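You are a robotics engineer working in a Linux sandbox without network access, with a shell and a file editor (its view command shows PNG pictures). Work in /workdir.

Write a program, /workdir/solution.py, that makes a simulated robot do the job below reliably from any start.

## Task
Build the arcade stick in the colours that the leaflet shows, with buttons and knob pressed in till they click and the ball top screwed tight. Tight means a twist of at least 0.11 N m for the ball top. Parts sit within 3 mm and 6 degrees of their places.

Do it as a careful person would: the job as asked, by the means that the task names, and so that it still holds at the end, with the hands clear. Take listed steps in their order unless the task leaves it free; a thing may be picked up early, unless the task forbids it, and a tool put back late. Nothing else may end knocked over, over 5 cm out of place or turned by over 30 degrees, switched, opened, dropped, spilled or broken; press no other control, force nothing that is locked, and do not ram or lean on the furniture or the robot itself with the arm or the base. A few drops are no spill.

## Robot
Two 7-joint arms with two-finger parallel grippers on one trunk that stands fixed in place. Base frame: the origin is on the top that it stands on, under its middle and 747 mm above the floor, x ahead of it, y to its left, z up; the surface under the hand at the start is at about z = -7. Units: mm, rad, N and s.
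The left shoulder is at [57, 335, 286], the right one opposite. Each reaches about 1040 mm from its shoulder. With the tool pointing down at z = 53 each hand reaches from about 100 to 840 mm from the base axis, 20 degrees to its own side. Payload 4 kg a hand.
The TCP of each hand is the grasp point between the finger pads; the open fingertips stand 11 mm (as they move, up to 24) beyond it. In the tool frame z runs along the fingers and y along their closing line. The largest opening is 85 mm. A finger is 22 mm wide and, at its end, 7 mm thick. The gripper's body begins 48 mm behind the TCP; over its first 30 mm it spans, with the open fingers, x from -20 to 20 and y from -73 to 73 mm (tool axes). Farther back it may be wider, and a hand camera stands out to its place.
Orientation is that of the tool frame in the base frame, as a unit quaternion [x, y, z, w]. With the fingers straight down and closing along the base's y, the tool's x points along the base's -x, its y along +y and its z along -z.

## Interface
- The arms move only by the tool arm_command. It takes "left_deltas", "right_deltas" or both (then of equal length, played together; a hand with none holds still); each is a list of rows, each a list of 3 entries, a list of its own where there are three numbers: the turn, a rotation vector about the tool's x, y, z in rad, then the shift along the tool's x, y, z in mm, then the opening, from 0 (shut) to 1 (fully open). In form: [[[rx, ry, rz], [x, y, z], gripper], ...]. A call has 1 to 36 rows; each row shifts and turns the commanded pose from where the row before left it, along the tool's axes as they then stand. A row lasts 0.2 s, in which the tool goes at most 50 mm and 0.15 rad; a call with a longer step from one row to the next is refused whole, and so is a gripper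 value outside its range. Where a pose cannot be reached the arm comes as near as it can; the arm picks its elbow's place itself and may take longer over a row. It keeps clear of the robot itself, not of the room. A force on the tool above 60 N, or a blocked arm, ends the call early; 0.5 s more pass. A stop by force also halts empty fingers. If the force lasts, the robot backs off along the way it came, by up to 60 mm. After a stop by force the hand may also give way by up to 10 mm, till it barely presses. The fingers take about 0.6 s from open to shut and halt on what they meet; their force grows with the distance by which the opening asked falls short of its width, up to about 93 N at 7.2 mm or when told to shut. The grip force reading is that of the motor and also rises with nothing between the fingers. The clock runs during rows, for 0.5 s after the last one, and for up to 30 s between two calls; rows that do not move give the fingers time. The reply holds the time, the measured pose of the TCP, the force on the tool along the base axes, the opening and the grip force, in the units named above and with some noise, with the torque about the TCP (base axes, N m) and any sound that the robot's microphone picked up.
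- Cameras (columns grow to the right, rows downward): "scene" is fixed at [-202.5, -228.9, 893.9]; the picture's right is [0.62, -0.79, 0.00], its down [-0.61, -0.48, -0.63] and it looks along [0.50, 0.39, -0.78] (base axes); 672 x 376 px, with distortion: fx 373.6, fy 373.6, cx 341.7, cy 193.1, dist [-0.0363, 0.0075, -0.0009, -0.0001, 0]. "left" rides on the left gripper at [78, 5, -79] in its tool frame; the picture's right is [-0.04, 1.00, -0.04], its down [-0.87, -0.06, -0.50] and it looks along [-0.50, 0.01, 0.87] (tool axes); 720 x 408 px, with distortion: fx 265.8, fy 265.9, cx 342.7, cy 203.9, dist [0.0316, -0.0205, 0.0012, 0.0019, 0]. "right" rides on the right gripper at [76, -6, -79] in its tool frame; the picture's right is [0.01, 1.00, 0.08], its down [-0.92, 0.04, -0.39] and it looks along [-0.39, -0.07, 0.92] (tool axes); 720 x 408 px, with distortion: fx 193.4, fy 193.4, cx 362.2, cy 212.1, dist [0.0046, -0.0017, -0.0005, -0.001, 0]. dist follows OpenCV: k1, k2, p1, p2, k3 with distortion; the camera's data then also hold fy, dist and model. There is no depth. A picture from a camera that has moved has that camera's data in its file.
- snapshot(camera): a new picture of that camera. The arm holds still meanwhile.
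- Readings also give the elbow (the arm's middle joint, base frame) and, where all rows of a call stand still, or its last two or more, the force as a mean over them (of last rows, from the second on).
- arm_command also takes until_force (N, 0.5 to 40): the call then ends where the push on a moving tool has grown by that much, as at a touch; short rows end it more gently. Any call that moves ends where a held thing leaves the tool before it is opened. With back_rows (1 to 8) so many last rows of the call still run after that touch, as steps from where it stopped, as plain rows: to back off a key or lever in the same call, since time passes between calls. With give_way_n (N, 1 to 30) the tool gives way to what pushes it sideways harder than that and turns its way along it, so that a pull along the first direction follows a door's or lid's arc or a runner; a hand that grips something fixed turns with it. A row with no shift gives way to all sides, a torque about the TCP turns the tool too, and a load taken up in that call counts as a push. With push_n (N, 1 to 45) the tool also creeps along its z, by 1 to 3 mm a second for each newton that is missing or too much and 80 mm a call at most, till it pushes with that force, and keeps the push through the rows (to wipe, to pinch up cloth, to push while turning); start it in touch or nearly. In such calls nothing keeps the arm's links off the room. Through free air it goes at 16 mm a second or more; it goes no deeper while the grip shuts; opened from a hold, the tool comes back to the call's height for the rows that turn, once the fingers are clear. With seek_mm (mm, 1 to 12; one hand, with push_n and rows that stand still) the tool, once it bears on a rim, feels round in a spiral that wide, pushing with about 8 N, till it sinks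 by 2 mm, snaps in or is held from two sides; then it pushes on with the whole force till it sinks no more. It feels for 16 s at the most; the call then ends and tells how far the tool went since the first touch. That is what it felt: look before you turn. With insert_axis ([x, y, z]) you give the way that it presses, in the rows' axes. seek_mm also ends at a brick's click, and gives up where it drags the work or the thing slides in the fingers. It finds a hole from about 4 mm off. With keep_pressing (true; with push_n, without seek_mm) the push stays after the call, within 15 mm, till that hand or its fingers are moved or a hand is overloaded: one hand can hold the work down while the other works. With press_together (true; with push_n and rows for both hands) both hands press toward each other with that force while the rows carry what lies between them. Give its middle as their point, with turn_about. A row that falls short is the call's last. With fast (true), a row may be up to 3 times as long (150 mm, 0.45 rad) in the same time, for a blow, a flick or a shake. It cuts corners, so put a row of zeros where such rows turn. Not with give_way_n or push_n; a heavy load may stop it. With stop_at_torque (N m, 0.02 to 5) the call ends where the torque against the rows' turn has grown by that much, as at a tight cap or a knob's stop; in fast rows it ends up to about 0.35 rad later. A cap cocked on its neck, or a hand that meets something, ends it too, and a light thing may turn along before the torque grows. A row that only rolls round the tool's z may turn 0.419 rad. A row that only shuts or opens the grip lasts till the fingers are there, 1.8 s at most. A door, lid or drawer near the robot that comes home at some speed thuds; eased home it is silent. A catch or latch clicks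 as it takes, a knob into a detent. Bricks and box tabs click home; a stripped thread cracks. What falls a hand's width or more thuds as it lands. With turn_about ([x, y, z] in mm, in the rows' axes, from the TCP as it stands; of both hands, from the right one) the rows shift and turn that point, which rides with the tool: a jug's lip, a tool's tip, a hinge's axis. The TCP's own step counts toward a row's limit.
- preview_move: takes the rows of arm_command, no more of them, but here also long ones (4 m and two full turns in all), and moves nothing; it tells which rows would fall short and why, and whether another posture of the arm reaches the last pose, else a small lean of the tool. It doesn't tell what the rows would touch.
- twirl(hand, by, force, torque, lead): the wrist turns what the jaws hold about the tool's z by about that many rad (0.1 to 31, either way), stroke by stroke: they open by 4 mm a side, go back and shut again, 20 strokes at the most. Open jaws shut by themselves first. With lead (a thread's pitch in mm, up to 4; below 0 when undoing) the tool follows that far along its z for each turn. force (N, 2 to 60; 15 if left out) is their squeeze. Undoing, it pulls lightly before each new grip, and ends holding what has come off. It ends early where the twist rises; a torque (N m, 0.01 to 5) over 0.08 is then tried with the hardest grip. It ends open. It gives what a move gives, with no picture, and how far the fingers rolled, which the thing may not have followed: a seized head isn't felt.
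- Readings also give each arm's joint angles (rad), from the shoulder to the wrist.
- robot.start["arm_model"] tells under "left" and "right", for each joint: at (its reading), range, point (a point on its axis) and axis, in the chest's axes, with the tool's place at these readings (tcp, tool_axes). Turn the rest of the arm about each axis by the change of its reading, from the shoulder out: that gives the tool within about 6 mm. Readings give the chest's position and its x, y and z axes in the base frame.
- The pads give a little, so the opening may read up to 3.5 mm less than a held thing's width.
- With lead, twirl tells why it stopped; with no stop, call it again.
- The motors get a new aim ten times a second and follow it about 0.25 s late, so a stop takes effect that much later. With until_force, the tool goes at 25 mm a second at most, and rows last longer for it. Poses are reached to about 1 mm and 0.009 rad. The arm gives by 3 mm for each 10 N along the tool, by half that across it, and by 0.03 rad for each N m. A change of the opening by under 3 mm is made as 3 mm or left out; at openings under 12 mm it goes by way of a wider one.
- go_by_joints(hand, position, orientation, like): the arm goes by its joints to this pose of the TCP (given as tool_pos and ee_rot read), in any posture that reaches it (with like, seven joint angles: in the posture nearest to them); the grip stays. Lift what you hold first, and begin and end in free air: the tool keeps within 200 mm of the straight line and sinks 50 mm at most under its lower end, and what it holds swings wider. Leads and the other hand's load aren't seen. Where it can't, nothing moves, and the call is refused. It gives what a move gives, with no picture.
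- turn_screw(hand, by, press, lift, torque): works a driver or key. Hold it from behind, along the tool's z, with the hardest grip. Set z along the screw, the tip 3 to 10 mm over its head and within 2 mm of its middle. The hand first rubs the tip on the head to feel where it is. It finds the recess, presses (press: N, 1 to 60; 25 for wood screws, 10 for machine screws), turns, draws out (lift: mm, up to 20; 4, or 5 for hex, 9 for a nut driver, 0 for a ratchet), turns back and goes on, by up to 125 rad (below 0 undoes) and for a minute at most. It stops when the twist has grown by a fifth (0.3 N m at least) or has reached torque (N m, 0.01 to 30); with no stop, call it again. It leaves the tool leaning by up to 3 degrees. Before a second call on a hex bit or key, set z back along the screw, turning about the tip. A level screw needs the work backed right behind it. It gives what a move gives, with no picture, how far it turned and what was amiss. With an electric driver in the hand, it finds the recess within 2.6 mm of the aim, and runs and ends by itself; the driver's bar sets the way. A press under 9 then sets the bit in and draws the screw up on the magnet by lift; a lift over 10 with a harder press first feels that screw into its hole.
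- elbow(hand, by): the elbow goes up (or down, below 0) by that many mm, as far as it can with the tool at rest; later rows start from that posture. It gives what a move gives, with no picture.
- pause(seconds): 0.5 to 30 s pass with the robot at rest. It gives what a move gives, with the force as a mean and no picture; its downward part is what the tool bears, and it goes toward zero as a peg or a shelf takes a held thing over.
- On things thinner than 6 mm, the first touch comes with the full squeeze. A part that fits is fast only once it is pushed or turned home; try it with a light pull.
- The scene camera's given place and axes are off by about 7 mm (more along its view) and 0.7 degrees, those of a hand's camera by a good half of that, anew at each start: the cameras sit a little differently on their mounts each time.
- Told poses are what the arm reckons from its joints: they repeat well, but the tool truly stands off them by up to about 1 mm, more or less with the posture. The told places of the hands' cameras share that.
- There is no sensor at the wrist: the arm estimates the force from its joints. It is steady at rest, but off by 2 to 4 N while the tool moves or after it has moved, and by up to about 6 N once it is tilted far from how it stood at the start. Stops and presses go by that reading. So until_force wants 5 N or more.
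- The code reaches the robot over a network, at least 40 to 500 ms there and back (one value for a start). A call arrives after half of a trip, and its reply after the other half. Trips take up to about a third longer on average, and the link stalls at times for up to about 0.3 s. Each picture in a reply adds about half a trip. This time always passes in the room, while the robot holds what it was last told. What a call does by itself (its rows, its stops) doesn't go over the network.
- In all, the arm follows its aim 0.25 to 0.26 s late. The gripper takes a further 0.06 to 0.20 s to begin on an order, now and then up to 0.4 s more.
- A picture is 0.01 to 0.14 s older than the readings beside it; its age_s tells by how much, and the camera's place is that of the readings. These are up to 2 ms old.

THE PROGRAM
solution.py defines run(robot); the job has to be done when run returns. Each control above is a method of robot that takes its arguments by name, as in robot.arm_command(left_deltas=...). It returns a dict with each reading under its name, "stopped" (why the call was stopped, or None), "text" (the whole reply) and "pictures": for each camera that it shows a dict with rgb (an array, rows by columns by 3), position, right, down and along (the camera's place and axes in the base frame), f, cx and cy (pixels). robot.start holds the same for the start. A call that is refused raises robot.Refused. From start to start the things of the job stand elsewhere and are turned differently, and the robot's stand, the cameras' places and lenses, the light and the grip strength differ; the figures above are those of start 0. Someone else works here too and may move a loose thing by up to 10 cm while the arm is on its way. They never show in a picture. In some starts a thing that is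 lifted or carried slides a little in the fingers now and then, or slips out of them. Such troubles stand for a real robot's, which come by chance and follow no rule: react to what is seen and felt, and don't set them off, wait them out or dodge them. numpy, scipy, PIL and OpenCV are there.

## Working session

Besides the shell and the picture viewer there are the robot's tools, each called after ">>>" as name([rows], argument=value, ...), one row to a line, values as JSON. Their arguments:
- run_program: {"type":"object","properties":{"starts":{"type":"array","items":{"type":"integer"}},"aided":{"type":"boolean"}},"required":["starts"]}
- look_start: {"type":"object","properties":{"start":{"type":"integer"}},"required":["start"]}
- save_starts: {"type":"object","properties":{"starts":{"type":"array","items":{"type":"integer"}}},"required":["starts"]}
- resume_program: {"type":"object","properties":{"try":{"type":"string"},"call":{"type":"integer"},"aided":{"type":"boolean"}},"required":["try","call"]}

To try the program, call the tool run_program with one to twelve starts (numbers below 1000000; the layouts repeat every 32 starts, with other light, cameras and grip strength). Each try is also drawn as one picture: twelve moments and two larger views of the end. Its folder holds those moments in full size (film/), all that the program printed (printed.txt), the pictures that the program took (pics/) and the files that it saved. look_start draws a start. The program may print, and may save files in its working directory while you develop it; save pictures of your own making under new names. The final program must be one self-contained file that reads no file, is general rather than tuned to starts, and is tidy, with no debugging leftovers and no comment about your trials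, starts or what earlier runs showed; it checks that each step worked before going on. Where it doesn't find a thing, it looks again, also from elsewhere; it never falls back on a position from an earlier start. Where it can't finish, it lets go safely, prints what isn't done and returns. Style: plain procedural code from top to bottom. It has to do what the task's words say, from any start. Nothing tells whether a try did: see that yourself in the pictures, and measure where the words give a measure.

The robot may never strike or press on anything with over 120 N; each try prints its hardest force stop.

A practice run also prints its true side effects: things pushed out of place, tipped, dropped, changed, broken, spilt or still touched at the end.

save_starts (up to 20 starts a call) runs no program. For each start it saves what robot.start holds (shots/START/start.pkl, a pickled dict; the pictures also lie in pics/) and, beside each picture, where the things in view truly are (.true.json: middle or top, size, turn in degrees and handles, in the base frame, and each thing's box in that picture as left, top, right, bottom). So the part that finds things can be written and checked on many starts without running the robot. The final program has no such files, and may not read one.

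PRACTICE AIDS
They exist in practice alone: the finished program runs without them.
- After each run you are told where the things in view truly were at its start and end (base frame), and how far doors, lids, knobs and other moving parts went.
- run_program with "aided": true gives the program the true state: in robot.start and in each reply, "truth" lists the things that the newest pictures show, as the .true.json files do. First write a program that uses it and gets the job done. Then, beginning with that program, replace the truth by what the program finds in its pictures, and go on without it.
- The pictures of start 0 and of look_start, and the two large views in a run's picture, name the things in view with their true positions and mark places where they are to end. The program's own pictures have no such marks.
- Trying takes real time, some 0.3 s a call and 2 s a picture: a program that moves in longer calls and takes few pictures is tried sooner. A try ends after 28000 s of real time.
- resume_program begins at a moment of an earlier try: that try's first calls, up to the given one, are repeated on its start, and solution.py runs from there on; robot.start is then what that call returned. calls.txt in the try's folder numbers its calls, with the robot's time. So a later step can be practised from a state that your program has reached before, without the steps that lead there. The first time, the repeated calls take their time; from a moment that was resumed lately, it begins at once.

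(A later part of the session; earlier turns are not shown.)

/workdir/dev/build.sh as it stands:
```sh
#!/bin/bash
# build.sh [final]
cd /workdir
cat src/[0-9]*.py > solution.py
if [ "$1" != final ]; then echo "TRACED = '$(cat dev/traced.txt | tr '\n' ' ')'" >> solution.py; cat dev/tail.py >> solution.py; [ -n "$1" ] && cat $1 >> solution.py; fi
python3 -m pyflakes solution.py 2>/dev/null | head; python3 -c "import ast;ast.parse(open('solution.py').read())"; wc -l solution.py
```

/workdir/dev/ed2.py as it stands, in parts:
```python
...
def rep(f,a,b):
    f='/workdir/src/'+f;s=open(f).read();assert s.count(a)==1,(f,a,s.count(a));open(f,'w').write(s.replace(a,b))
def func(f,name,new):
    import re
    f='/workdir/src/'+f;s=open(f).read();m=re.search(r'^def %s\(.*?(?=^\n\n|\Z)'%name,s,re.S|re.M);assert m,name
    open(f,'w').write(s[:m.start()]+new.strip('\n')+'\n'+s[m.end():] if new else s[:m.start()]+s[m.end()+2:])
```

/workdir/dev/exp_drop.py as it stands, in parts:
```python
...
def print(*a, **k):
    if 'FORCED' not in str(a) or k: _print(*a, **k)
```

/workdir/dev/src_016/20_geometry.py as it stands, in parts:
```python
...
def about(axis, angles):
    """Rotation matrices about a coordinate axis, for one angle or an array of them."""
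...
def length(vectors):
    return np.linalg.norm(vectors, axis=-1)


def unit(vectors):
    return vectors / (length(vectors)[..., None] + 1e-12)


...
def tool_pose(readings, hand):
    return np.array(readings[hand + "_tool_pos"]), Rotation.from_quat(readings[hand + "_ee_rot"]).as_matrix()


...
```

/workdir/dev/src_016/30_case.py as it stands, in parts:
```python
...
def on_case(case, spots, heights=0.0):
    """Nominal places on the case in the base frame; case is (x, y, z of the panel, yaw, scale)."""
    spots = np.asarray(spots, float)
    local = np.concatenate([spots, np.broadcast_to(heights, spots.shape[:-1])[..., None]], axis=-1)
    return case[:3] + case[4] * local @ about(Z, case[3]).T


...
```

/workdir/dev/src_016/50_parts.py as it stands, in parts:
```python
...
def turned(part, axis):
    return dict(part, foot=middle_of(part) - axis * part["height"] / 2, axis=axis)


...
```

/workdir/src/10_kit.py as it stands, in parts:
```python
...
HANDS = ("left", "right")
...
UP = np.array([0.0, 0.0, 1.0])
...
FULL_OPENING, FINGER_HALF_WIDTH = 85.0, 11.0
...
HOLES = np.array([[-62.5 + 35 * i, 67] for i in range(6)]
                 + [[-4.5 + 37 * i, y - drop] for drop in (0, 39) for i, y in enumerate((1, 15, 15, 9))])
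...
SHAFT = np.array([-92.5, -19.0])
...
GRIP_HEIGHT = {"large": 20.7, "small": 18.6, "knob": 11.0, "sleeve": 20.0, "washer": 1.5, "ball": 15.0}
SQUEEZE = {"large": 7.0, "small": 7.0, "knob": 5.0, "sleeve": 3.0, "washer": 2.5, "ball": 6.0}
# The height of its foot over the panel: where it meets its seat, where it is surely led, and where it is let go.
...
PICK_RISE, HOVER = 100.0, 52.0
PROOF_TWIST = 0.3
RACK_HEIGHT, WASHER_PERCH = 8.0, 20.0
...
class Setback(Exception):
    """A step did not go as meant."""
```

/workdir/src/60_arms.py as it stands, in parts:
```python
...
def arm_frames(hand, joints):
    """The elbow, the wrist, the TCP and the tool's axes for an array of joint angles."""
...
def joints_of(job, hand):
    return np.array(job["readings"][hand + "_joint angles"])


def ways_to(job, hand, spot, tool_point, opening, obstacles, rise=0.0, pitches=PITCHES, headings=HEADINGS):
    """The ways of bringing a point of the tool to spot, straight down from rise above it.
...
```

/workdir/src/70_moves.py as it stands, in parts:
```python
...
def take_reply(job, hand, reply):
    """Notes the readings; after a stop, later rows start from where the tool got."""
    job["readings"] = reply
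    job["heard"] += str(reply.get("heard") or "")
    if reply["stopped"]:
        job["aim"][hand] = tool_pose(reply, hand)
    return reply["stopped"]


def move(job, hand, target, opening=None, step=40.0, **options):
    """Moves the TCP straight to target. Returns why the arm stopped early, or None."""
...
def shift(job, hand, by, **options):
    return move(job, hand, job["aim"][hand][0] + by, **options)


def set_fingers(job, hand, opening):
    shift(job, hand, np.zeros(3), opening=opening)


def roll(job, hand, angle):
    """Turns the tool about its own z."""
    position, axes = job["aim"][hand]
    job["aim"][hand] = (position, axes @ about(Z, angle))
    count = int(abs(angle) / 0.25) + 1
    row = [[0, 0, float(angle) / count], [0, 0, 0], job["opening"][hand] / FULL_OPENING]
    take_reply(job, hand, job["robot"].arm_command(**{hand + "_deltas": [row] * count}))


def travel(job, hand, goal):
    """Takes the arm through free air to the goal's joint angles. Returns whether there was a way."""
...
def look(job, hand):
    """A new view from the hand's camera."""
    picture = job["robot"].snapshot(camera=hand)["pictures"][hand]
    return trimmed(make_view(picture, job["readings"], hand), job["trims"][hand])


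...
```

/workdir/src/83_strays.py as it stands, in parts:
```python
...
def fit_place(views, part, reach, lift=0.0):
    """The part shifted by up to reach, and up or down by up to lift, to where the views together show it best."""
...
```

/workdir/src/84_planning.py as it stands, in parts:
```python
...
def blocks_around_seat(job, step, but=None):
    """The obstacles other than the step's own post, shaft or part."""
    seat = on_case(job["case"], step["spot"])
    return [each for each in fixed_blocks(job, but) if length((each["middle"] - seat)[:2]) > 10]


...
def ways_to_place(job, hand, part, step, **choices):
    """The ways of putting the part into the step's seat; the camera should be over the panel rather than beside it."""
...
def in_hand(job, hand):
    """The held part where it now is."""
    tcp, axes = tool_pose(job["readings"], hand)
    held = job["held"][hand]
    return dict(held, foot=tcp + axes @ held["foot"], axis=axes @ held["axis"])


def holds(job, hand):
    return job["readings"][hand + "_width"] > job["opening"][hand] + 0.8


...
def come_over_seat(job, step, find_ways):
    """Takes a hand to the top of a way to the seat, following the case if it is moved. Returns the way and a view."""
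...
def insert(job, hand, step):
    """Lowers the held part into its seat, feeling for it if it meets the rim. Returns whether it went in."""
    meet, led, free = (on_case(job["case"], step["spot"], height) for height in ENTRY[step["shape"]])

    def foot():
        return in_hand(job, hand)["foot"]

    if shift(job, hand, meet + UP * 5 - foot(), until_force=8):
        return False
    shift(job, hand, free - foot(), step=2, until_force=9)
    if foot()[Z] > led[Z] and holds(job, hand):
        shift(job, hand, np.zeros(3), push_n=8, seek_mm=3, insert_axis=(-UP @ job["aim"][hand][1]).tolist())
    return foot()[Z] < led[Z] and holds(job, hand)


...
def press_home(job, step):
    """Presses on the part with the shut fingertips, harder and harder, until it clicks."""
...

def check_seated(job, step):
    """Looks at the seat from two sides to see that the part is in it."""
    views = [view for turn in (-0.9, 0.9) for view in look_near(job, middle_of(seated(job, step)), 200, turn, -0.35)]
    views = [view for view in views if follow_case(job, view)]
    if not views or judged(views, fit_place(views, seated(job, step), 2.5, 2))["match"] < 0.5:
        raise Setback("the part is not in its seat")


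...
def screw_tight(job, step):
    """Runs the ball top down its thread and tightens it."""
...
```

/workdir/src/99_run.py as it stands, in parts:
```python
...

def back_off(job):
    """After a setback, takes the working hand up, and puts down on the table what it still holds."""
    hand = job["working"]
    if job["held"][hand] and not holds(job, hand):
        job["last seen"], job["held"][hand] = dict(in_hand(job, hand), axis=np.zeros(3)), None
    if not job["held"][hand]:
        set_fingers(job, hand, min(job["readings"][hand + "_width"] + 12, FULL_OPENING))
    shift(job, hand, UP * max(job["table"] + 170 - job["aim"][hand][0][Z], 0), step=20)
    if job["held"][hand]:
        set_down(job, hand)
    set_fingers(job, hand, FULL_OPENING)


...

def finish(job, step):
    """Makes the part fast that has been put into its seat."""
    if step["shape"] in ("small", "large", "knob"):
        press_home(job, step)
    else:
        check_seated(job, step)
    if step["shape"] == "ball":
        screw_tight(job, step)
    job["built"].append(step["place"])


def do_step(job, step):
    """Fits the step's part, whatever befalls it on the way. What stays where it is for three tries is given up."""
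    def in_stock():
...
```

View /workdir/dev/a.png

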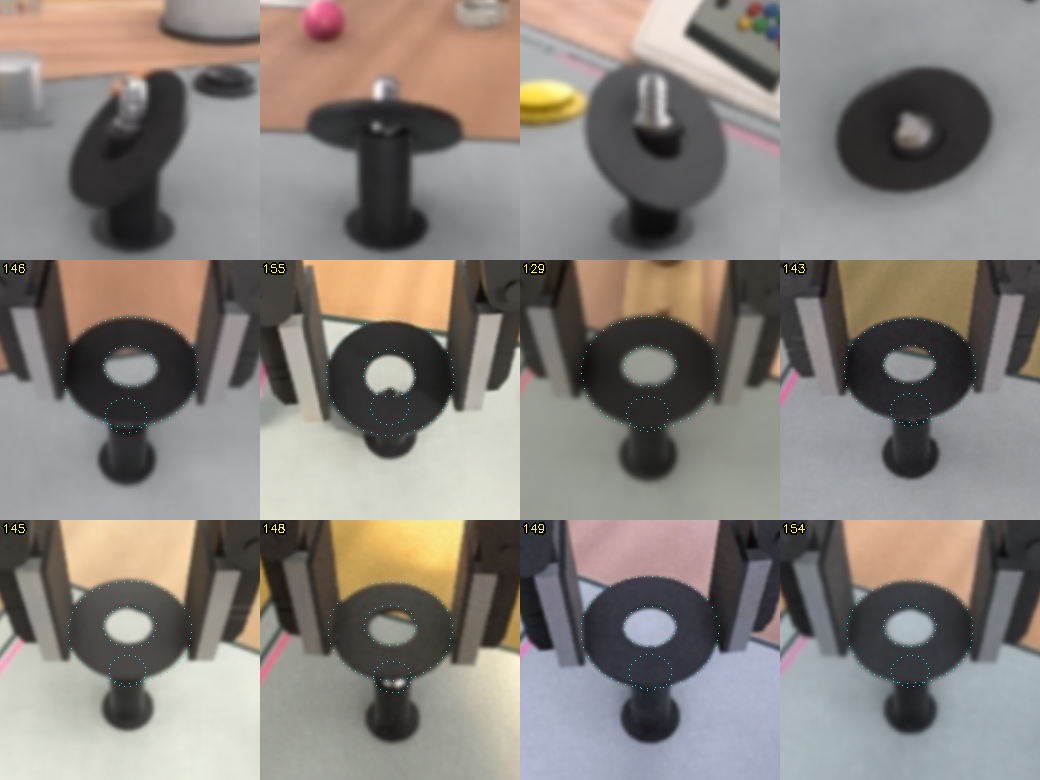

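```bash
cd /workdir && grep -n -A32 'do_step {place=washer' runs/017_start146/log.txt | cut -c1-150 | grep -v follow; grep -n ' 87[0-9]\.\| 88[0-9]\.\| 89[0-9]\.\| 90[0-9]\.' runs/017_start146/calls.txt | head -24 | cut -c1-90; ls dev/*.py
```

```text
661:> do_step {place=washer colour=black shape=washer}
662-  > bring {place=washer colour=black shape=washer} [<black washer [ 289.69 -299.32  14.46] 0.93>]
663-    > park right
664-      #417 go_by r  [396.2, -498.6, 274.0] F [-0.9, 0.5, -0.7] w 20.8 T -0.11 t 858.2  
665-      #418 go_by r  [60.0, -662.8, 355.8] F [-0.3, -0.6, 0.9] w 20.8 T -0.07 t 861.9  
666-    #419 go_by l  [357.5, 551.5, 337.2] F [-0.3, -0.4, -0.8] w 85.2 T 0.12 t 865.2  
667-    #420 go_by l  [452.5, 212.1, 313.1] F [0.0, -0.4, -1.3] w 85.2 T 0.09 t 868.2  
668-    #421 go_by l  [213.2, -90.2, 284.9] F [-1.0, 0.8, -1.2] w 85.2 T 0.06 t 871.2  
669-    #422 go_by l  [289.7, -299.3, 135.0] F [0.9, -0.4, -0.7] w 85.2 T 0.05 t 874.0  
670-    > pick {hand=left cost=1.64 pitch=0.00 heading=4.94 part=<black washer [ 289.69 -299.32  14.46] 0.93> width=39.05 shallow=0.00 sighted=True}
671-      #423 snap left
672-      #424 arm_c l  [290.4, -299.5, 65.6] F [0.7, 0.4, 0.0] w 51.2 T 0.1 t 875.2  
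673-      #425 arm_c l {until_force=8} [290.5, -299.3, 33.9] F [1.2, -1.0, -1.4] w 51.2 T 0.06 t 877.0  
674-      #426 arm_c l  [291.4, -298.9, 34.4] F [1.7, -1.2, -1.4] w 38.5 T 0.1 t 878.0  
675-      #427 arm_c l  [291.2, -298.9, 134.6] F [0.3, -0.6, -0.9] w 38.5 T 0.01 t 879.6  
676-    > put_in left {place=washer colour=black shape=washer} 0.00
677-      #428 go_by l  [333.7, -210.5, 169.9] F [-0.1, -0.6, -2.6] w 38.5 T -0.05 t 883.9  
678-      #429 go_by l  [377.7, -100.3, 118.4] F [-0.1, -0.1, -1.7] w 38.5 T 0.15 t 888.0  
679-      #430 snap left
682-      > insert left {place=washer colour=black shape=washer}
683-        #431 arm_c l {until_force=8} [379.6, -100.2, 112.3] F [0.3, -1.1, -1.2] w 38.5 T 0.23 t 889.1  
684-        #432 arm_c l {until_force=9} [379.9, -100.9, 94.0] F [0.7, -0.7, -1.2] w 38.5 T 0.05 t 892.3  stopped in row 13 (left hand): TOUCH
685-        #433 arm_c l {push_n=8 seek_mm=3 insert_axis=[-0.00, -0.00, 1.00]} [380.6, -100.2, 85.1] F [-1.2, -1.5, -1.7] w 37.5 T 0.0 t 894.8  stoppe
686-      < insert True
687-      #434 arm_c l  [380.5, -99.8, 84.9] F [-1.3, -1.9, -2.0] w 45.2 T -0.05 t 895.9  
688-      #435 arm_c l  [380.4, -99.3, 140.9] F [0.6, 0.4, -1.7] w 45.2 T -0.12 t 897.1  
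689-  < bring True
690-  > check_seated {place=washer colour=black shape=washer}
691-    #436 go_by l  [370.8, -115.2, 162.9] F [0.6, -1.1, -1.7] w 45.2 T -0.03 t 906.5  
692-    #437 snap left
693-    #438 go_by l  [378.3, -104.3, 164.2] F [-1.0, -1.1, -1.1] w 45.2 T -0.14 t 911.2  
421:421 871.2 s go_by_joints
422:422 874.0 s go_by_joints
423:423 874.1 s snapshot
424:424 875.2 s arm_command
425:425 877.0 s arm_command
426:426 878.0 s arm_command
427:427 879.6 s arm_command
428:428 883.9 s go_by_joints
429:429 888.0 s go_by_joints
430:430 888.1 s snapshot
431:431 889.1 s arm_command
432:432 892.3 s arm_command
433:433 894.8 s arm_command
434:434 895.9 s arm_command
435:435 897.1 s arm_command
436:436 906.5 s go_by_joints
437:437 906.6 s snapshot
dev/base.py
dev/drops.py
dev/e.py
dev/ed.py
dev/ed2.py
dev/exp_drop.py
dev/exp_lib.py
dev/exp_tail.py
dev/fake.py
dev/ins.py
dev/load.py
dev/logrun.py
dev/measure_case.py
dev/measure_parts.py
dev/sum.py
dev/survey.py
dev/t.py
dev/t1.py
dev/t2.py
dev/t3.py
dev/t4.py
dev/tail.py
```

```bash
cd /workdir && cat > dev/resume.sh <<'E'
#!/bin/bash
# resume.sh RUN CALL EXPFILE : builds a solution that takes up the recorded job at that call and runs exp(job)
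cd /workdir
python3 - "$@" > /tmp/resume_tail.py <<'P'
import sys,pickle,base64
run,n=sys.argv[1],int(sys.argv[2])
calls,states=pickle.load(open(f'runs/{run}/rec.pkl','rb'))
job=[s for s in states if s[1]<=n+1][-1][2]
print(f'''
import pickle, base64
def _run(robot):
    job = pickle.loads(base64.b64decode({base64.b64encode(pickle.dumps(job))!r}))
    r = robot.pause(seconds=0.5)
    job.update(robot=robot, readings=r, views=[], trail={{h: [] for h in HANDS}})
    exp(job)
''');print(open(sys.argv[3]).read())
P
dev/build.sh /tmp/resume_tail.py
E
chmod +x dev/resume.sh; cat > /tmp/x.py <<'E'
def exp(job):
    hand='left';step=job['steps'][16];case=job['case'];R=job['aim'][hand][1]
    set_fingers(job,hand,32)
    def tilt():
        v=look(job,hand);p=in_hand(job,hand)
        f=[(fit_place([v],turned(p,R@about(Y,np.radians(a))@-UP),1,1),a) for a in range(-40,41,4)];return max(f,key=lambda x:x[0]['strength'])[1]
    foot=lambda:in_hand(job,hand)['foot']
    for off in [(1.5,0),(-1.5,0),(0,2),(2.5,0),(-2.5,0),(2,2),(-2,-2)]:
        o=R@[*off,0]
        shift(job,hand,on_case(case,SHAFT,46)-foot());shift(job,hand,on_case(case,SHAFT,33)+o-foot(),step=4,until_force=6)
        s=shift(job,hand,on_case(case,SHAFT,22)+o-foot(),step=1,until_force=5);z=foot()[Z]-case[Z];t=tilt();s2=None
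        if s: s2=shift(job,hand,np.zeros(3),push_n=5,seek_mm=3)
        print(off,bool(s),round(z,1),t,str(s2)[28:60],round(foot()[Z]-case[Z],1),tilt(),job['readings']['left_finger_force'],job['readings']['left_width'])
        if 'left the' in str(s2): break
        shift(job,hand,UP*(case[Z]+46-foot()[Z]),step=3)
E
dev/resume.sh 017_start146 430 /tmp/x.py
```

```text
1766 solution.py
```

>>> resume_program(try="017_start146", call=430)

```text
start 146: the program ran to its end; ended at 986 s after 49 calls; force stops 0; side effects: wj washer is still touched; picture: runs/018_start146/film.png
truly, at the start (base frame, mm): arcade stick case middle [339.0, -13.0, 41.0], turned 103.0 degrees; shaft sleeve middle [490.0, 31.0, 9.0], turned 133.0 degrees; dust washer middle [289.0, -299.0, 16.0], turned 82.0 degrees; large red button middle [425.0, 252.0, 9.0], turned 52.0 degrees; large blue button middle [485.0, 335.0, 9.0], turned -101.0 degrees; large green button middle [245.0, 393.0, 9.0], turned -94.0 degrees; large yellow button middle [92.0, 185.0, 9.0], turned 74.0 degrees; large yellow button middle [107.0, 42.0, 9.0], turned -21.0 degrees; large green button middle [86.0, -28.0, 9.0], turned -13.0 degrees; large blue button middle [286.0, 322.0, 9.0], turned 161.0 degrees; large red button middle [228.0, 238.0, 9.0], turned 99.0 degrees; small orange button middle [375.0, -248.0, 7.0], turned 137.0 degrees; small black button middle [174.0, 1.0, 7.0], turned 75.0 degrees; small black button middle [208.0, -287.0, 7.0], turned 83.0 degrees; small black button middle [400.0, -381.0, 7.0], turned -110.0 degrees; small black button middle [137.0, -93.0, 7.0], turned -31.0 degrees
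truly, at the end (base frame, mm): arcade stick case middle [338.0, -13.0, 41.0], turned 102.0 degrees; shaft sleeve middle [378.0, -101.0, 86.0], turned 68.0 degrees; dust washer middle [378.0, -101.0, 94.0], turned -110.0 degrees; large green button middle [307.0, 54.0, 40.0], turned 74.0 degrees; large yellow button middle [377.0, -9.0, 40.0], turned 131.0 degrees; large green button middle [354.0, 25.0, 40.0], turned -56.0 degrees; large blue button middle [315.0, 17.0, 40.0], turned -135.0 degrees; large red button middle [337.0, -17.0, 40.0], turned 148.0 degrees; small orange button middle [284.0, -90.0, 41.0], turned -163.0 degrees; small black button middle [268.0, -20.0, 41.0], turned -178.0 degrees; small black button middle [261.0, 15.0, 41.0], turned 23.0 degrees; small black button middle [253.0, 50.0, 41.0], turned -152.0 degrees; small black button middle [276.0, -55.0, 41.0], turned 102.0 degrees; volume knob middle [295.0, -143.0, 57.0], turned -93.0 degrees; ball top middle [528.0, -398.0, 11.0], turned 48.0 degrees; peg board middle [289.0, -301.0, 7.0], turned -98.0 degrees
(1.5, 0) True 30.9 0 : it sank and bears again, or is 23.0 0 59.7 38.5
(-1.5, 0) True 44.8 -4 : it sank and bears again, or is 25.1 0 59.7 38.5
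(0, 2) True 29.9 0 : it sank and bears again, or is 23.5 0 60.3 38.5
(2.5, 0) True 36.0 -4 : it sank and bears again, or is 14.0 4 60.4 38.5
(-2.5, 0) False 22.4 0  22.4 0 59.9 38.5
(2, 2) True 31.9 -4 : it sank and bears again, or is 18.0 4 59.4 38.5
(-2, -2) False 22.8 0  22.8 0 59.3 38.5
```

```bash
cd /workdir && cat > /tmp/x.py <<'E'
def exp(job):
    step=job['steps'][16];job['held']['left']=None;job['last seen']=None
    way,_=come_over_seat(job,step,lambda:[w for w in ways_to(job,'left',on_case(job['case'],SHAFT,12),touch_point,20,blocks_around_seat(job,step),rise=48,pitches=[0.0])])
    hand=way['hand'];target=on_case(job['case'],SHAFT,12)+way['offset']
    move(job,hand,target+UP*40,opening=20)
    s=move(job,hand,target,step=1.2,until_force=7);look(job,hand);print(s,tool_pose(job['readings'],hand)[0]-target)
    if s: s=shift(job,hand,np.zeros(3),push_n=7,seek_mm=3);print(s,tool_pose(job['readings'],hand)[0]-target)
    look(job,hand);move(job,hand,target+UP*60);look(job,hand)
    check_seated(job,step);print('seated')
E
dev/resume.sh 017_start146 435 /tmp/x.py
```

```text
1760 solution.py
```

>>> resume_program(try="017_start146", call=435)

```text
start 146: the program ran to its end; ended at 928 s after 14 calls; force stops 0; side effects: none; picture: runs/019_start146/film.png
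truly, at the start (base frame, mm): arcade stick case middle [339.0, -13.0, 41.0], turned 103.0 degrees; shaft sleeve middle [490.0, 31.0, 9.0], turned 133.0 degrees; dust washer middle [289.0, -299.0, 16.0], turned 82.0 degrees; large red button middle [425.0, 252.0, 9.0], turned 52.0 degrees; large blue button middle [485.0, 335.0, 9.0], turned -101.0 degrees; large green button middle [245.0, 393.0, 9.0], turned -94.0 degrees; large yellow button middle [92.0, 185.0, 9.0], turned 74.0 degrees; large yellow button middle [107.0, 42.0, 9.0], turned -21.0 degrees; large green button middle [86.0, -28.0, 9.0], turned -13.0 degrees; large blue button middle [286.0, 322.0, 9.0], turned 161.0 degrees; large red button middle [228.0, 238.0, 9.0], turned 99.0 degrees; small orange button middle [375.0, -248.0, 7.0], turned 137.0 degrees; small black button middle [174.0, 1.0, 7.0], turned 75.0 degrees; small black button middle [208.0, -287.0, 7.0], turned 83.0 degrees; small black button middle [400.0, -381.0, 7.0], turned -110.0 degrees; small black button middle [137.0, -93.0, 7.0], turned -31.0 degrees
truly, at the end (base frame, mm): arcade stick case middle [339.0, -13.0, 41.0], turned 103.0 degrees; shaft sleeve middle [378.0, -101.0, 61.0], turned 75.0 degrees; dust washer middle [378.0, -102.0, 47.0], turned -106.0 degrees; large red button middle [344.0, 101.0, 40.0], turned -80.0 degrees; large blue button middle [346.0, 63.0, 40.0], turned -22.0 degrees; large green button middle [307.0, 54.0, 40.0], turned 74.0 degrees; large yellow button middle [305.0, 92.0, 40.0], turned 60.0 degrees; large yellow button middle [377.0, -8.0, 40.0], turned 131.0 degrees; large green button middle [355.0, 26.0, 40.0], turned -56.0 degrees; large blue button middle [316.0, 17.0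, 40.0], turned -135.0 degrees; large red button middle [338.0, -17.0, 40.0], turned 148.0 degrees; small orange button middle [285.0, -90.0, 41.0], turned -163.0 degrees; small black button middle [269.0, -20.0, 41.0], turned -178.0 degrees; small black button middle [261.0, 15.0, 41.0], turned 24.0 degrees; small black button middle [253.0, 50.0, 41.0], turned -152.0 degrees; small black button middle [277.0, -55.0, 41.0], turned 102.0 degrees
stopped in row 21 (left hand): the force on the tool changed by as much as was asked; the commanded pose now lies on the row's line, as far along as the tool got [-0.06152597 -0.60462063 19.8757997 ]
stopped in row 1 (left hand): it sank and bears again, or is held from two sides; the commanded pose is now the measured one [ 0.43847403  1.89537937 -9.9242003 ]
seated
```

```bash
cd /workdir && cat > /tmp/e.py <<'E'
exec(open('/workdir/dev/ed2.py').read())
rep('10_kit.py','"washer": 2.5, "ball": 6.0','"washer": 6.5, "ball": 6.0')
rep('70_moves.py','''        job["aim"][hand] = tool_pose(reply, hand)
    return''','''        job["aim"][hand] = tool_pose(reply, hand)
        if "left the tool" in reply["stopped"]:
            job["opening"][hand] = min(reply[hand + "_width"], FULL_OPENING)
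    return''')
rep('70_moves.py','''after a stop, later rows start from where the tool got."""''','''after a stop, later rows start from where the tool and its fingers got."""''')
rep('70_moves.py','def roll(','''def feel_down(job, hand):
    """Pushes down lightly and feels round until what bears on a rim slips past it."""
    shift(job, hand, np.zeros(3), push_n=7, seek_mm=3, insert_axis=(-UP @ job["aim"][hand][1]).tolist())


def roll(''')
rep('84_planning.py','''step=2, until_force=9)
    if foot()[Z] > led[Z] and holds(job, hand):
        shift(job, hand, np.zeros(3), push_n=8, seek_mm=3, insert_axis=(-UP @ job["aim"][hand][1]).tolist())
''','''step=1.2, until_force=7)
    if foot()[Z] > led[Z] and holds(job, hand):
        feel_down(job, hand)
''')
rep('84_planning.py','def check_seated(','''def slide_down(job, step):
    """Runs two fingers down beside the sleeve, so that the washer cannot stay caught on it."""
    def end():
        return on_case(job["case"], SHAFT, 10)

    way, _ = come_over_seat(job, step, lambda: [way for hand in HANDS for way in ways_to(
        job, hand, end(), touch_point, 20, blocks_around_seat(job, step), rise=50, pitches=[-0.1, 0.0, 0.1])])
    hand, target = way["hand"], end() + way["offset"]
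    move(job, hand, target + UP * 42, opening=20)
    if move(job, hand, target, step=1.2, until_force=7):
        feel_down(job, hand)
    move(job, hand, target + UP * 62)


def check_seated(''')
func('99_run.py','finish','''
def finish(job, step):
    """Makes the part fast that has been put into its seat."""
    if step["shape"] == "washer":
        slide_down(job, step)
    if step["shape"] in ("small", "large", "knob"):
        press_home(job, step)
    else:
        check_seated(job, step)
    if step["shape"] == "ball":
        screw_tight(job, step)
    job["built"].append(step["place"])
''')
rep('99_run.py','''                back_off(job)
            if len(strays)''','''                back_off(job)
                if step["shape"] == "washer":
                    slide_down(job, step)
            if len(strays)''')
E
python3 /tmp/e.py; for d in runs/017*; do echo "${d#runs/017_start} $(awk '/> twists_tight/{p=1} /< twists_tight/{p=0} p&&/#/{for(i=1;i<=NF;i++) if($i=="T") printf "%s ",$(i+1)}' $d/log.txt) | $(grep twirl $d/log.txt | sed 's/.*\] F.* t \([0-9.]*\) */\1 /' | cut -c1-22 | tr '\n' ';')"; done; grep -h 'arm_c.*until_force=30' runs/017*/log.txt | awk '{s=($0~/snap/)} {n[s]++} END{print n[0],n[1]}'
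```

```text
103 -0.02 0.05 0.01 0.07 -0.01 0.2 0.09 0.15 0.7 1.02 0.01  | 936.4 ;976.7 the twist at the;
111 0.05 -0.17 -0.14 -0.08 -0.02 0.07 0.17 0.16 0.09 0.19 0.39 0.02  | 1238.9 ;1277.6 the twist at th;
129 -0.31 -0.25 -0.09 -0.11 -0.15 -0.04 -0.03 -0.03 -0.08 -0.03 0.03 0.06 0.09 0.0 0.53 0.65 -0.14  | 1321.9 ;1388.2 the twist at th;
143 -0.12 -0.1 -0.3 0.0 -0.04 0.1 0.15 0.12 0.16 0.14 0.17 0.13 -0.01 0.38 0.55 -0.01  | 1073.0 ;1111.1 the twist at th;
145 -0.2 -0.24 -0.27 -0.26 -0.26 -0.12 -0.06 -0.11 -0.08 -0.07 -0.04 0.01 0.17 0.8 -0.2  | 1431.4 ;1472.7 the twist at th;
146  | 
148 0.22 0.22 0.24 0.17 0.15 0.36 0.31 0.26 0.18 0.21 0.64 0.83 0.1  | 959.7 ;1012.4 the twist at th;
149 -0.08 -0.02 -0.05 -0.01 -0.03 0.1 0.0 0.01 0.12 0.0 0.1 0.11 0.12 0.1 0.78 1.53 -0.03  | 951.3 ;1012.5 ;1036.3 the twist at th;
154 -0.1 -0.02 0.02 -0.01 0.04 0.15 0.17 0.09 0.08 0.25 0.88 1.19 -0.05  | 975.0 ;1024.8 the twist at th;
155 -0.22 -0.23 -0.33 -0.33 -0.29 -0.21 -0.19 -0.14 0.01 0.8 -0.24  | 1323.3 ;1392.6 the twist at th;
97 -0.17 -0.09 -0.05 -0.05 -0.06 0.73 0.89 -0.01  | 1044.2 ;1112.8 the twist at th;
98 0.08 0.06 0.07 -0.05 -0.02 0.01 0.0 -0.03 0.01 0.1 0.13 0.78 1.03 0.01  | 964.7 ;1026.2 ;1047.9 the twist at th;
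52 128
```

```bash
cd /workdir && sed -i 's/^PROOF_TWIST = 0.3$/PROOF_TWIST = 0.35/' src/10_kit.py && cat > dev/exp_drop.py <<'E'
_put_in = put_in; _DROPPED = set(); LIMIT = 2900
DROP_AT = globals().get('DROP_AT', (4, 'knob', 8, 'sleeve', 'washer', 'ball'))
def put_in(job, hand, step, pitch):
    if step['place'] in DROP_AT and step['place'] not in _DROPPED:
        _DROPPED.add(step['place']); rng = np.random.default_rng(int(abs(job['case'][0]) * 1000) + len(_DROPPED))
        ways = ways_to_place(job, hand, in_hand(job, hand), step, pitches=[pitch])
        if ways:
            goal = min(ways, key=lambda w: w['cost'])['joints']
            for _ in range(30):
                f = min(rng.uniform(0.05, 1.35), 1); q = joints_of(job, hand) * (1 - f) + goal * f
                if f == 1 or step['shape'] not in ('small', 'knob') or length((on_case(job['case'], HOLES[6:]) - arm_frames(hand, q)[2])[:, :2]).min() > 90: break
            travel(job, hand, q)
            d = unit((arm_frames(hand, goal)[2] - job['aim'][hand][0]) * [1, 1, 0]) * 24 if f < .9 else np.r_[rng.normal(0, 3, 2), 0]
            o = job['opening'][hand]; shift(job, hand, d, opening=job['readings'][hand + '_width'] + 4, step=12.1); set_fingers(job, hand, o)
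            raise Setback('FORCED DROP')
    return _put_in(job, hand, step, pitch)
_print = print
def print(*a, **k):
    if 'FORCED' not in str(a) or k: _print(*a, **k)
E
dev/build.sh dev/exp_drop.py
```

```text
1786 solution.py
```

>>> run_program(starts=[40,42,43,45,46,48], aided=true)

```text
start 40: the program ran to its end; ended at 3872 s after 1274 calls; force stops 0; side effects: none; picture: runs/020_start40/film.png
truly, at the start (base frame, mm): arcade stick case middle [331.0, -47.0, 38.0], turned -89.0 degrees; shaft sleeve middle [468.0, -230.0, 9.0], turned 169.0 degrees; dust washer middle [383.0, -340.0, 15.0], turned 77.0 degrees; large red button middle [290.0, 192.0, 9.0], turned 136.0 degrees; large yellow button middle [456.0, 316.0, 9.0], turned 91.0 degrees; large green button middle [462.0, 224.0, 9.0], turned 122.0 degrees; large blue button middle [225.0, 231.0, 9.0], turned -159.0 degrees; large blue button middle [355.0, 295.0, 9.0], turned -157.0 degrees; large green button middle [465.0, -68.0, 9.0], turned 85.0 degrees; large yellow button middle [365.0, 168.0, 9.0], turned -147.0 degrees; large red button middle [448.0, 158.0, 9.0], turned 170.0 degrees; small orange button middle [197.0, -308.0, 7.0], turned -148.0 degrees; small black button middle [167.0, -5.0, 7.0], turned 14.0 degrees; small black button middle [189.0, -480.0, 7.0], turned 47.0 degrees; small black button middle [195.0, -181.0, 7.0], turned 80.0 degrees; small black button middle [294.0, -307.0, 7.0], turned 6.0 degrees
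truly, at the end (base frame, mm): arcade stick case middle [331.0, -47.0, 38.0], turned -89.0 degrees; shaft sleeve middle [312.0, 41.0, 56.0], turned 43.0 degrees; dust washer middle [313.0, 41.0, 44.0], turned 13.0 degrees; large red button middle [333.0, -43.0, 37.0], turned 77.0 degrees; large yellow button middle [311.0, -113.0, 37.0], turned -17.0 degrees; large green button middle [348.0, -113.0, 37.0], turned 124.0 degrees; large blue button middle [343.0, -148.0, 37.0], turned -146.0 degrees; large blue button middle [296.0, -44.0, 37.0], turned 129.0 degrees; large green button middle [310.0, -78.0, 37.0], turned 35.0 degrees; large yellow button middle [347.0, -77.0, 37.0], turned 136.0 degrees; large red button middle [306.0, -149.0, 37.0], turned -177.0 degrees; small orange button middle [399.0, -152.0, 38.0], turned -34.0 degrees; small black button middle [396.0, -52.0, 38.0], turned 11.0 degrees; small black button middle [398.0, -119.0, 38.0], turned 78.0 degrees; small black button middle [397.0, -86.0, 38.0], turned 153.0 degrees; small black button middle [395.0, -19.0, 38.0], turned -22.0 degrees
black small button for hole 2: the fingers did not close on the part
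pink ball: the part did not go into its seat
pink ball: the part did not go into its seat
pink ball: the part did not go into its seat
Stopped: the pink ball could not be fitted
Not done: pink ball

start 42: the program ran to its end; ended at 4000 s after 1507 calls; force stops 0; side effects: none; picture: runs/020_start42/film.png
truly, at the start (base frame, mm): arcade stick case middle [278.0, -94.0, 37.0], turned 19.0 degrees; shaft sleeve middle [255.0, -259.0, 6.0], turned -124.0 degrees; dust washer middle [412.0, -312.0, 13.0], turned 97.0 degrees; large yellow button middle [204.0, 109.0, 6.0], turned -17.0 degrees; large blue button middle [296.0, 380.0, 6.0], turned 10.0 degrees; large green button middle [341.0, 275.0, 6.0], turned -142.0 degrees; large red button middle [333.0, 86.0, 6.0], turned -168.0 degrees; large red button middle [424.0, 288.0, 6.0], turned -138.0 degrees; large green button middle [360.0, 150.0, 6.0], turned -138.0 degrees; large blue button middle [118.0, 198.0, 6.0], turned -9.0 degrees; large yellow button middle [255.0, 274.0, 6.0], turned 126.0 degrees; small orange button middle [77.0, -180.0, 4.0], turned 131.0 degrees; small black button middle [496.0, -249.0, 4.0], turned -21.0 degrees; small black button middle [216.0, -328.0, 4.0], turned -142.0 degrees; small black button middle [488.0, -127.0, 4.0], turned -135.0 degrees; small black button middle [491.0, -195.0, 4.0], turned -4.0 degrees
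truly, at the end (base frame, mm): arcade stick case middle [278.0, -94.0, 37.0], turned 19.0 degrees; shaft sleeve middle [197.0, -141.0, 56.0], turned 47.0 degrees; dust washer middle [234.0, -189.0, 43.0], turned 168.0 degrees; large yellow button middle [274.0, -94.0, 36.0], turned -111.0 degrees; large blue button middle [351.0, -94.0, 36.0], turned -134.0 degrees; large green button middle [316.0, -105.0, 36.0], turned 168.0 degrees; large red button middle [375.0, -51.0, 36.0], turned 169.0 degrees; large red button middle [286.0, -130.0, 36.0], turned -81.0 degrees; large green button middle [339.0, -57.0, 36.0], turned -17.0 degrees; large blue button middle [304.0, -69.0, 36.0], turned 79.0 degrees; large yellow button middle [388.0, -87.0, 36.0], turned 166.0 degrees; small orange button middle [198.0, -50.0, 37.0], turned 69.0 degrees; small black button middle [330.0, -6.0, 37.0], turned 14.0 degrees; small black button middle [231.0, -39.0, 37.0], turned -101.0 degrees; small black button middle [297.0, -17.0, 37.0], turned -108.0 degrees; small black button middle [264.0, -28.0, 37.0], turned -174.0 degrees
orange small button for hole 6: the fingers met something beside the part
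yellow large button for hole 7: the part is not where it was
blue large button for hole 8: the fingers did not close on the part
blue large button for hole 13: the right arm stopped on its way: stopped (right hand): the held thing left the tool; the commanded pose is now the measured one
yellow large button for hole 14: the fingers did not close on the part
black washer: the fingers did not close on the part
black washer: the fingers did not close on the part
black washer: the fingers did not close on the part
black washer: the fingers met something beside the part
black washer: no arm can get there
CRASH      ~~~~~~~~~~~~~~~~~~~~~^^^^^^^^^^^^^
  File "solution.py", line 1725, in call
    if _time.time() - _T0 > globals().get('LIMIT', 3000): raise TimeoutError('dev time limit')
                                                          ^^^^^^^^^^^^^^^^^^^^^^^^^^^^^^^^^^^^
TimeoutError: dev time limit

start 43: the program ran to its end; ended at 2788 s after 980 calls; force stops 0; side effects: none; picture: runs/020_start43/film.png
truly, at the start (base frame, mm): arcade stick case middle [329.0, 257.0, 42.0], turned -90.0 degrees; shaft sleeve middle [303.0, 80.0, 12.0], turned -90.0 degrees; dust washer middle [359.0, -12.0, 18.0], turned -112.0 degrees; large red button middle [186.0, 502.0, 12.0], turned -154.0 degrees; large blue button middle [105.0, 620.0, 12.0], turned 104.0 degrees; large green button middle [320.0, 608.0, 12.0], turned 113.0 degrees; large yellow button middle [240.0, 571.0, 12.0], turned 96.0 degrees; large yellow button middle [467.0, -72.0, 12.0], turned -91.0 degrees; large green button middle [195.0, 305.0, 12.0], turned 52.0 degrees; large blue button middle [257.0, -69.0, 12.0], turned -149.0 degrees; large red button middle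 [200.0, 89.0, 12.0], turned -22.0 degrees; small orange button middle [240.0, 57.0, 10.0], turned -67.0 degrees; small black button middle [178.0, 212.0, 10.0], turned -141.0 degrees; small black button middle [455.0, 31.0, 10.0], turned -154.0 degrees; small black button middle [422.0, 500.0, 10.0], turned 111.0 degrees; small black button middle [442.0, 573.0, 10.0], turned 9.0 degrees
truly, at the end (base frame, mm): arcade stick case middle [325.0, 257.0, 42.0], turned -92.0 degrees; shaft sleeve middle [310.0, 346.0, 60.0], turned 33.0 degrees; dust washer middle [310.0, 346.0, 47.0], turned 93.0 degrees; large red button middle [294.0, 156.0, 40.0], turned 55.0 degrees; large blue button middle [301.0, 191.0, 40.0], turned 14.0 degrees; large green button middle [302.0, 226.0, 40.0], turned -18.0 degrees; large yellow button middle [290.0, 262.0, 40.0], turned 35.0 degrees; large yellow button middle [332.0, 155.0, 40.0], turned 26.0 degrees; large green button middle [338.0, 190.0, 40.0], turned 17.0 degrees; large blue button middle [339.0, 225.0, 40.0], turned 95.0 degrees; large red button middle [327.0, 261.0, 40.0], turned -144.0 degrees; small orange button middle [387.0, 147.0, 42.0], turned 77.0 degrees; small black button middle [388.0, 181.0, 42.0], turned 19.0 degrees; small black button middle [391.0, 281.0, 42.0], turned -170.0 degrees; small black button middle [390.0, 248.0, 42.0], turned -13.0 degrees; small black button middle [389.0, 214.0, 42.0], turned 37.0 degrees
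black sleeve: the part did not come up
The stick is built.

start 45: the program ran to its end; ended at 4277 s after 1486 calls; force stops 1, the hardest at 60 N; side effects: wj basket was pushed out of place; picture: runs/020_start45/film.png
truly, at the start (base frame, mm): arcade stick case middle [303.0, 163.0, 37.0], turned -88.0 degrees; shaft sleeve middle [118.0, 60.0, 6.0], turned -133.0 degrees; dust washer middle [414.0, -128.0, 12.0], turned 79.0 degrees; large red button middle [262.0, 485.0, 6.0], turned -110.0 degrees; large blue button middle [164.0, 351.0, 6.0], turned -122.0 degrees; large green button middle [401.0, 368.0, 6.0], turned -106.0 degrees; large yellow button middle [314.0, 358.0, 6.0], turned -18.0 degrees; large yellow button middle [419.0, 442.0, 6.0], turned -98.0 degrees; large green button middle [413.0, 591.0, 6.0], turned -106.0 degrees; large blue button middle [464.0, 158.0, 6.0], turned 24.0 degrees; large red button middle [116.0, 461.0, 6.0], turned -122.0 degrees; small orange button middle [123.0, -7.0, 4.0], turned -147.0 degrees; small black button middle [94.0, 186.0, 4.0], turned -15.0 degrees; small black button middle [223.0, -18.0, 4.0], turned 82.0 degrees; small black button middle [465.0, 35.0, 4.0], turned -3.0 degrees; small black button middle [324.0, -18.0, 4.0], turned 0.0 degrees
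truly, at the end (base frame, mm): arcade stick case middle [303.0, 163.0, 37.0], turned -88.0 degrees; shaft sleeve middle [282.0, 253.0, 55.0], turned 28.0 degrees; dust washer middle [453.0, 140.0, -7.0], turned 171.0 degrees; large red button middle [305.0, 167.0, 35.0], turned 156.0 degrees; large blue button middle [283.0, 93.0, 35.0], turned 71.0 degrees; large green button middle [282.0, 130.0, 35.0], turned 1.0 degrees; large yellow button middle [267.0, 166.0, 35.0], turned -98.0 degrees; large yellow button middle [317.0, 58.0, 35.0], turned -70.0 degrees; large green button middle [322.0, 95.0, 35.0], turned -62.0 degrees; large blue button middle [320.0, 131.0, 35.0], turned 141.0 degrees; large red button middle [279.0, 56.0, 35.0], turned 73.0 degrees; small orange button middle [368.0, 227.0, 37.0], turned 107.0 degrees; small black button middle [373.0, 89.0, 37.0], turned -34.0 degrees; small black button middle [371.0, 158.0, 37.0], turned 80.0 degrees; small black button middle [372.0, 123.0, 37.0], turned 68.0 degrees; small black button middle [369.0, 192.0, 37.0], turned -3.0 degrees
green large button for hole 12: the part did not come up
green large button for hole 12: the left arm stopped on its way: stopped (left hand): the held thing left the tool; the commanded pose is now the measured one
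black washer: the fingers did not close on the part
black washer: the fingers did not close on the part
black washer: the fingers did not close on the part
black washer: no arm can get there
black washer: no arm can get there
black washer: the fingers met something beside the part
black washer: no arm can get there
CRASH n.from_matrix(axes).as_quat().tolist())
  File "solution.py", line 1725, in call
    if _time.time() - _T0 > globals().get('LIMIT', 3000): raise TimeoutError('dev time limit')
                                                          ^^^^^^^^^^^^^^^^^^^^^^^^^^^^^^^^^^^^
TimeoutError: dev time limit

start 46: the program ran to its end; ended at 3889 s after 1337 calls; force stops 2, the hardest at 60 N; side effects: none; picture: runs/020_start46/film.png
truly, at the start (base frame, mm): arcade stick case middle [227.0, -21.0, 43.0], turned 170.0 degrees; shaft sleeve middle [462.0, -343.0, 12.0], turned 1.0 degrees; dust washer middle [323.0, -250.0, 19.0], turned 91.0 degrees; large red button middle [420.0, 302.0, 12.0], turned 99.0 degrees; large yellow button middle [381.0, 413.0, 12.0], turned 98.0 degrees; large green button middle [287.0, 286.0, 12.0], turned 65.0 degrees; large blue button middle [85.0, 237.0, 12.0], turned -50.0 degrees; large blue button middle [214.0, 279.0, 12.0], turned 109.0 degrees; large green button middle [307.0, 158.0, 12.0], turned 141.0 degrees; large yellow button middle [408.0, 202.0, 12.0], turned -102.0 degrees; large red button middle [407.0, 144.0, 12.0], turned 173.0 degrees; small orange button middle [104.0, -197.0, 10.0], turned 10.0 degrees; small black button middle [392.0, -317.0, 10.0], turned 107.0 degrees; small black button middle [425.0, 88.0, 10.0], turned 47.0 degrees; small black button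 middle [433.0, -86.0, 10.0], turned -144.0 degrees; small orange button middle [234.0, -286.0, 10.0], turned -59.0 degrees
truly, at the end (base frame, mm): arcade stick case middle [225.0, -21.0, 43.0], turned 169.0 degrees; shaft sleeve middle [318.0, -21.0, 62.0], turned -54.0 degrees; large red button middle [126.0, 28.0, 42.0], turned 50.0 degrees; large yellow button middle [161.0, 15.0, 42.0], turned 64.0 degrees; large green button middle [153.0, -23.0, 42.0], turned -14.0 degrees; large blue button middle [235.0, 14.0, 42.0], turned -69.0 degrees; large blue button middle [118.0, -10.0, 42.0], turned 75.0 degrees; large green button middle [197.0, 8.0, 42.0], turned -168.0 degrees; large yellow button middle [189.0, -30.0, 42.0], turned 140.0 degrees; large red button middle [228.0, -24.0, 42.0], turned 65.0 degrees; small orange button middle [101.0, -66.0, 43.0], turned -42.0 degrees; small black button middle [170.0, -79.0, 43.0], turned 176.0 degrees; small black button middle [136.0, -73.0, 43.0], turned 125.0 degrees; small black button middle [238.0, -92.0, 43.0], turned 177.0 degrees; small black button middle [204.0, -86.0, 43.0], turned 179.0 degrees; small orange button middle [272.0, -99.0, 43.0], turned 113.0 degrees
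black small button for hole 2: the fingers did not close on the part
green large button for hole 9: the fingers met something beside the part
green large button for hole 9: the fingers met something beside the part
green large button for hole 9: the fingers met something beside the part
green large button for hole 12: no arm can get there
green large button for hole 12: the left arm stopped on its way: stopped (left hand): the held thing left the tool; the commanded pose is now the measured one
black washer: the part did not come up
black washer: the fingers did not close on the part
black washer: the fingers did not close on the part
black washer: the fingers did not close on the part
black washer: the fingers did not close on the part
black washer: the fingers did not close on the part
black washer: the fingers did not close on the part
black washer: the fingers did not close on the part
black washer: the fingers did not close on the part
black washer: the fingers did not close on the part
black washer: the part did not come up
black washer: the fingers did not close on the part
black washer: the fingers did not close on the part
Stopped: the black washer could not be fitted
Not done: black washer, pink ball

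start 48: the program ran to its end; ended at 4282 s after 1415 calls; force stops 0; side effects: none; picture: runs/020_start48/film.png
truly, at the start (base frame, mm): arcade stick case middle [334.0, -79.0, 45.0], turned -91.0 degrees; shaft sleeve middle [206.0, -349.0, 14.0], turned -170.0 degrees; dust washer middle [398.0, -342.0, 20.0], turned 93.0 degrees; large red button middle [497.0, -68.0, 13.0], turned 91.0 degrees; large blue button middle [482.0, 120.0, 13.0], turned -148.0 degrees; large green button middle [279.0, 254.0, 13.0], turned -63.0 degrees; large yellow button middle [234.0, 349.0, 13.0], turned 166.0 degrees; large yellow button middle [311.0, 167.0, 13.0], turned -124.0 degrees; large green button middle [137.0, 27.0, 13.0], turned -45.0 degrees; large blue button middle [96.0, 224.0, 13.0], turned 66.0 degrees; large red button middle [549.0, 178.0, 13.0], turned 143.0 degrees; small orange button middle [141.0, -52.0, 12.0], turned -11.0 degrees; small black button middle [130.0, -187.0, 12.0], turned -171.0 degrees; small black button middle [261.0, -304.0, 12.0], turned -32.0 degrees; small black button middle [482.0, -298.0, 12.0], turned 45.0 degrees; small black button middle [158.0, -296.0, 12.0], turned -54.0 degrees
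truly, at the end (base frame, mm): arcade stick case middle [334.0, -79.0, 45.0], turned -91.0 degrees; shaft sleeve middle [317.0, 16.0, 65.0], turned 86.0 degrees; dust washer middle [372.0, -71.0, 51.0], turned 67.0 degrees; large red button middle [336.0, -75.0, 44.0], turned -101.0 degrees; large blue button middle [350.0, -113.0, 44.0], turned 109.0 degrees; large green button middle [310.0, -112.0, 44.0], turned -122.0 degrees; large yellow button middle [296.0, -74.0, 44.0], turned 90.0 degrees; large yellow button middle [343.0, -188.0, 44.0], turned -108.0 degrees; large green button middle [349.0, -150.0, 44.0], turned -94.0 degrees; large blue button middle [310.0, -150.0, 44.0], turned 97.0 degrees; large red button middle [303.0, -187.0, 44.0], turned 100.0 degrees; small orange button middle [404.0, -16.0, 45.0], turned -86.0 degrees; small black button middle [403.0, -88.0, 45.0], turned 63.0 degrees; small black button middle [404.0, -52.0, 45.0], turned -51.0 degrees; small black button middle [403.0, -123.0, 45.0], turned -2.0 degrees; small black button middle [402.0, -159.0, 45.0], turned -99.0 degrees
black small button for hole 3: the part did not come up
black washer: the fingers did not close on the part
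black washer: the fingers did not close on the part
black washer: the left arm stopped on its way: stopped (left hand): the held thing left the tool; the commanded pose is now the measured one
black washer: the part did not come up
black washer: the part did not come up
black washer: the part did not come up
black washer: the fingers did not close on the part
black washer: the fingers did not close on the part
black washer: the fingers did not close on the part
black washer: the fingers did not close on the part
CRASH      ~~~~~~~~~~~~~~~~~~~~~^^^^^^^^^^^^^
  File "solution.py", line 1725, in call
    if _time.time() - _T0 > globals().get('LIMIT', 3000): raise TimeoutError('dev time limit')
                                                          ^^^^^^^^^^^^^^^^^^^^^^^^^^^^^^^^^^^^
TimeoutError: dev time limit
```

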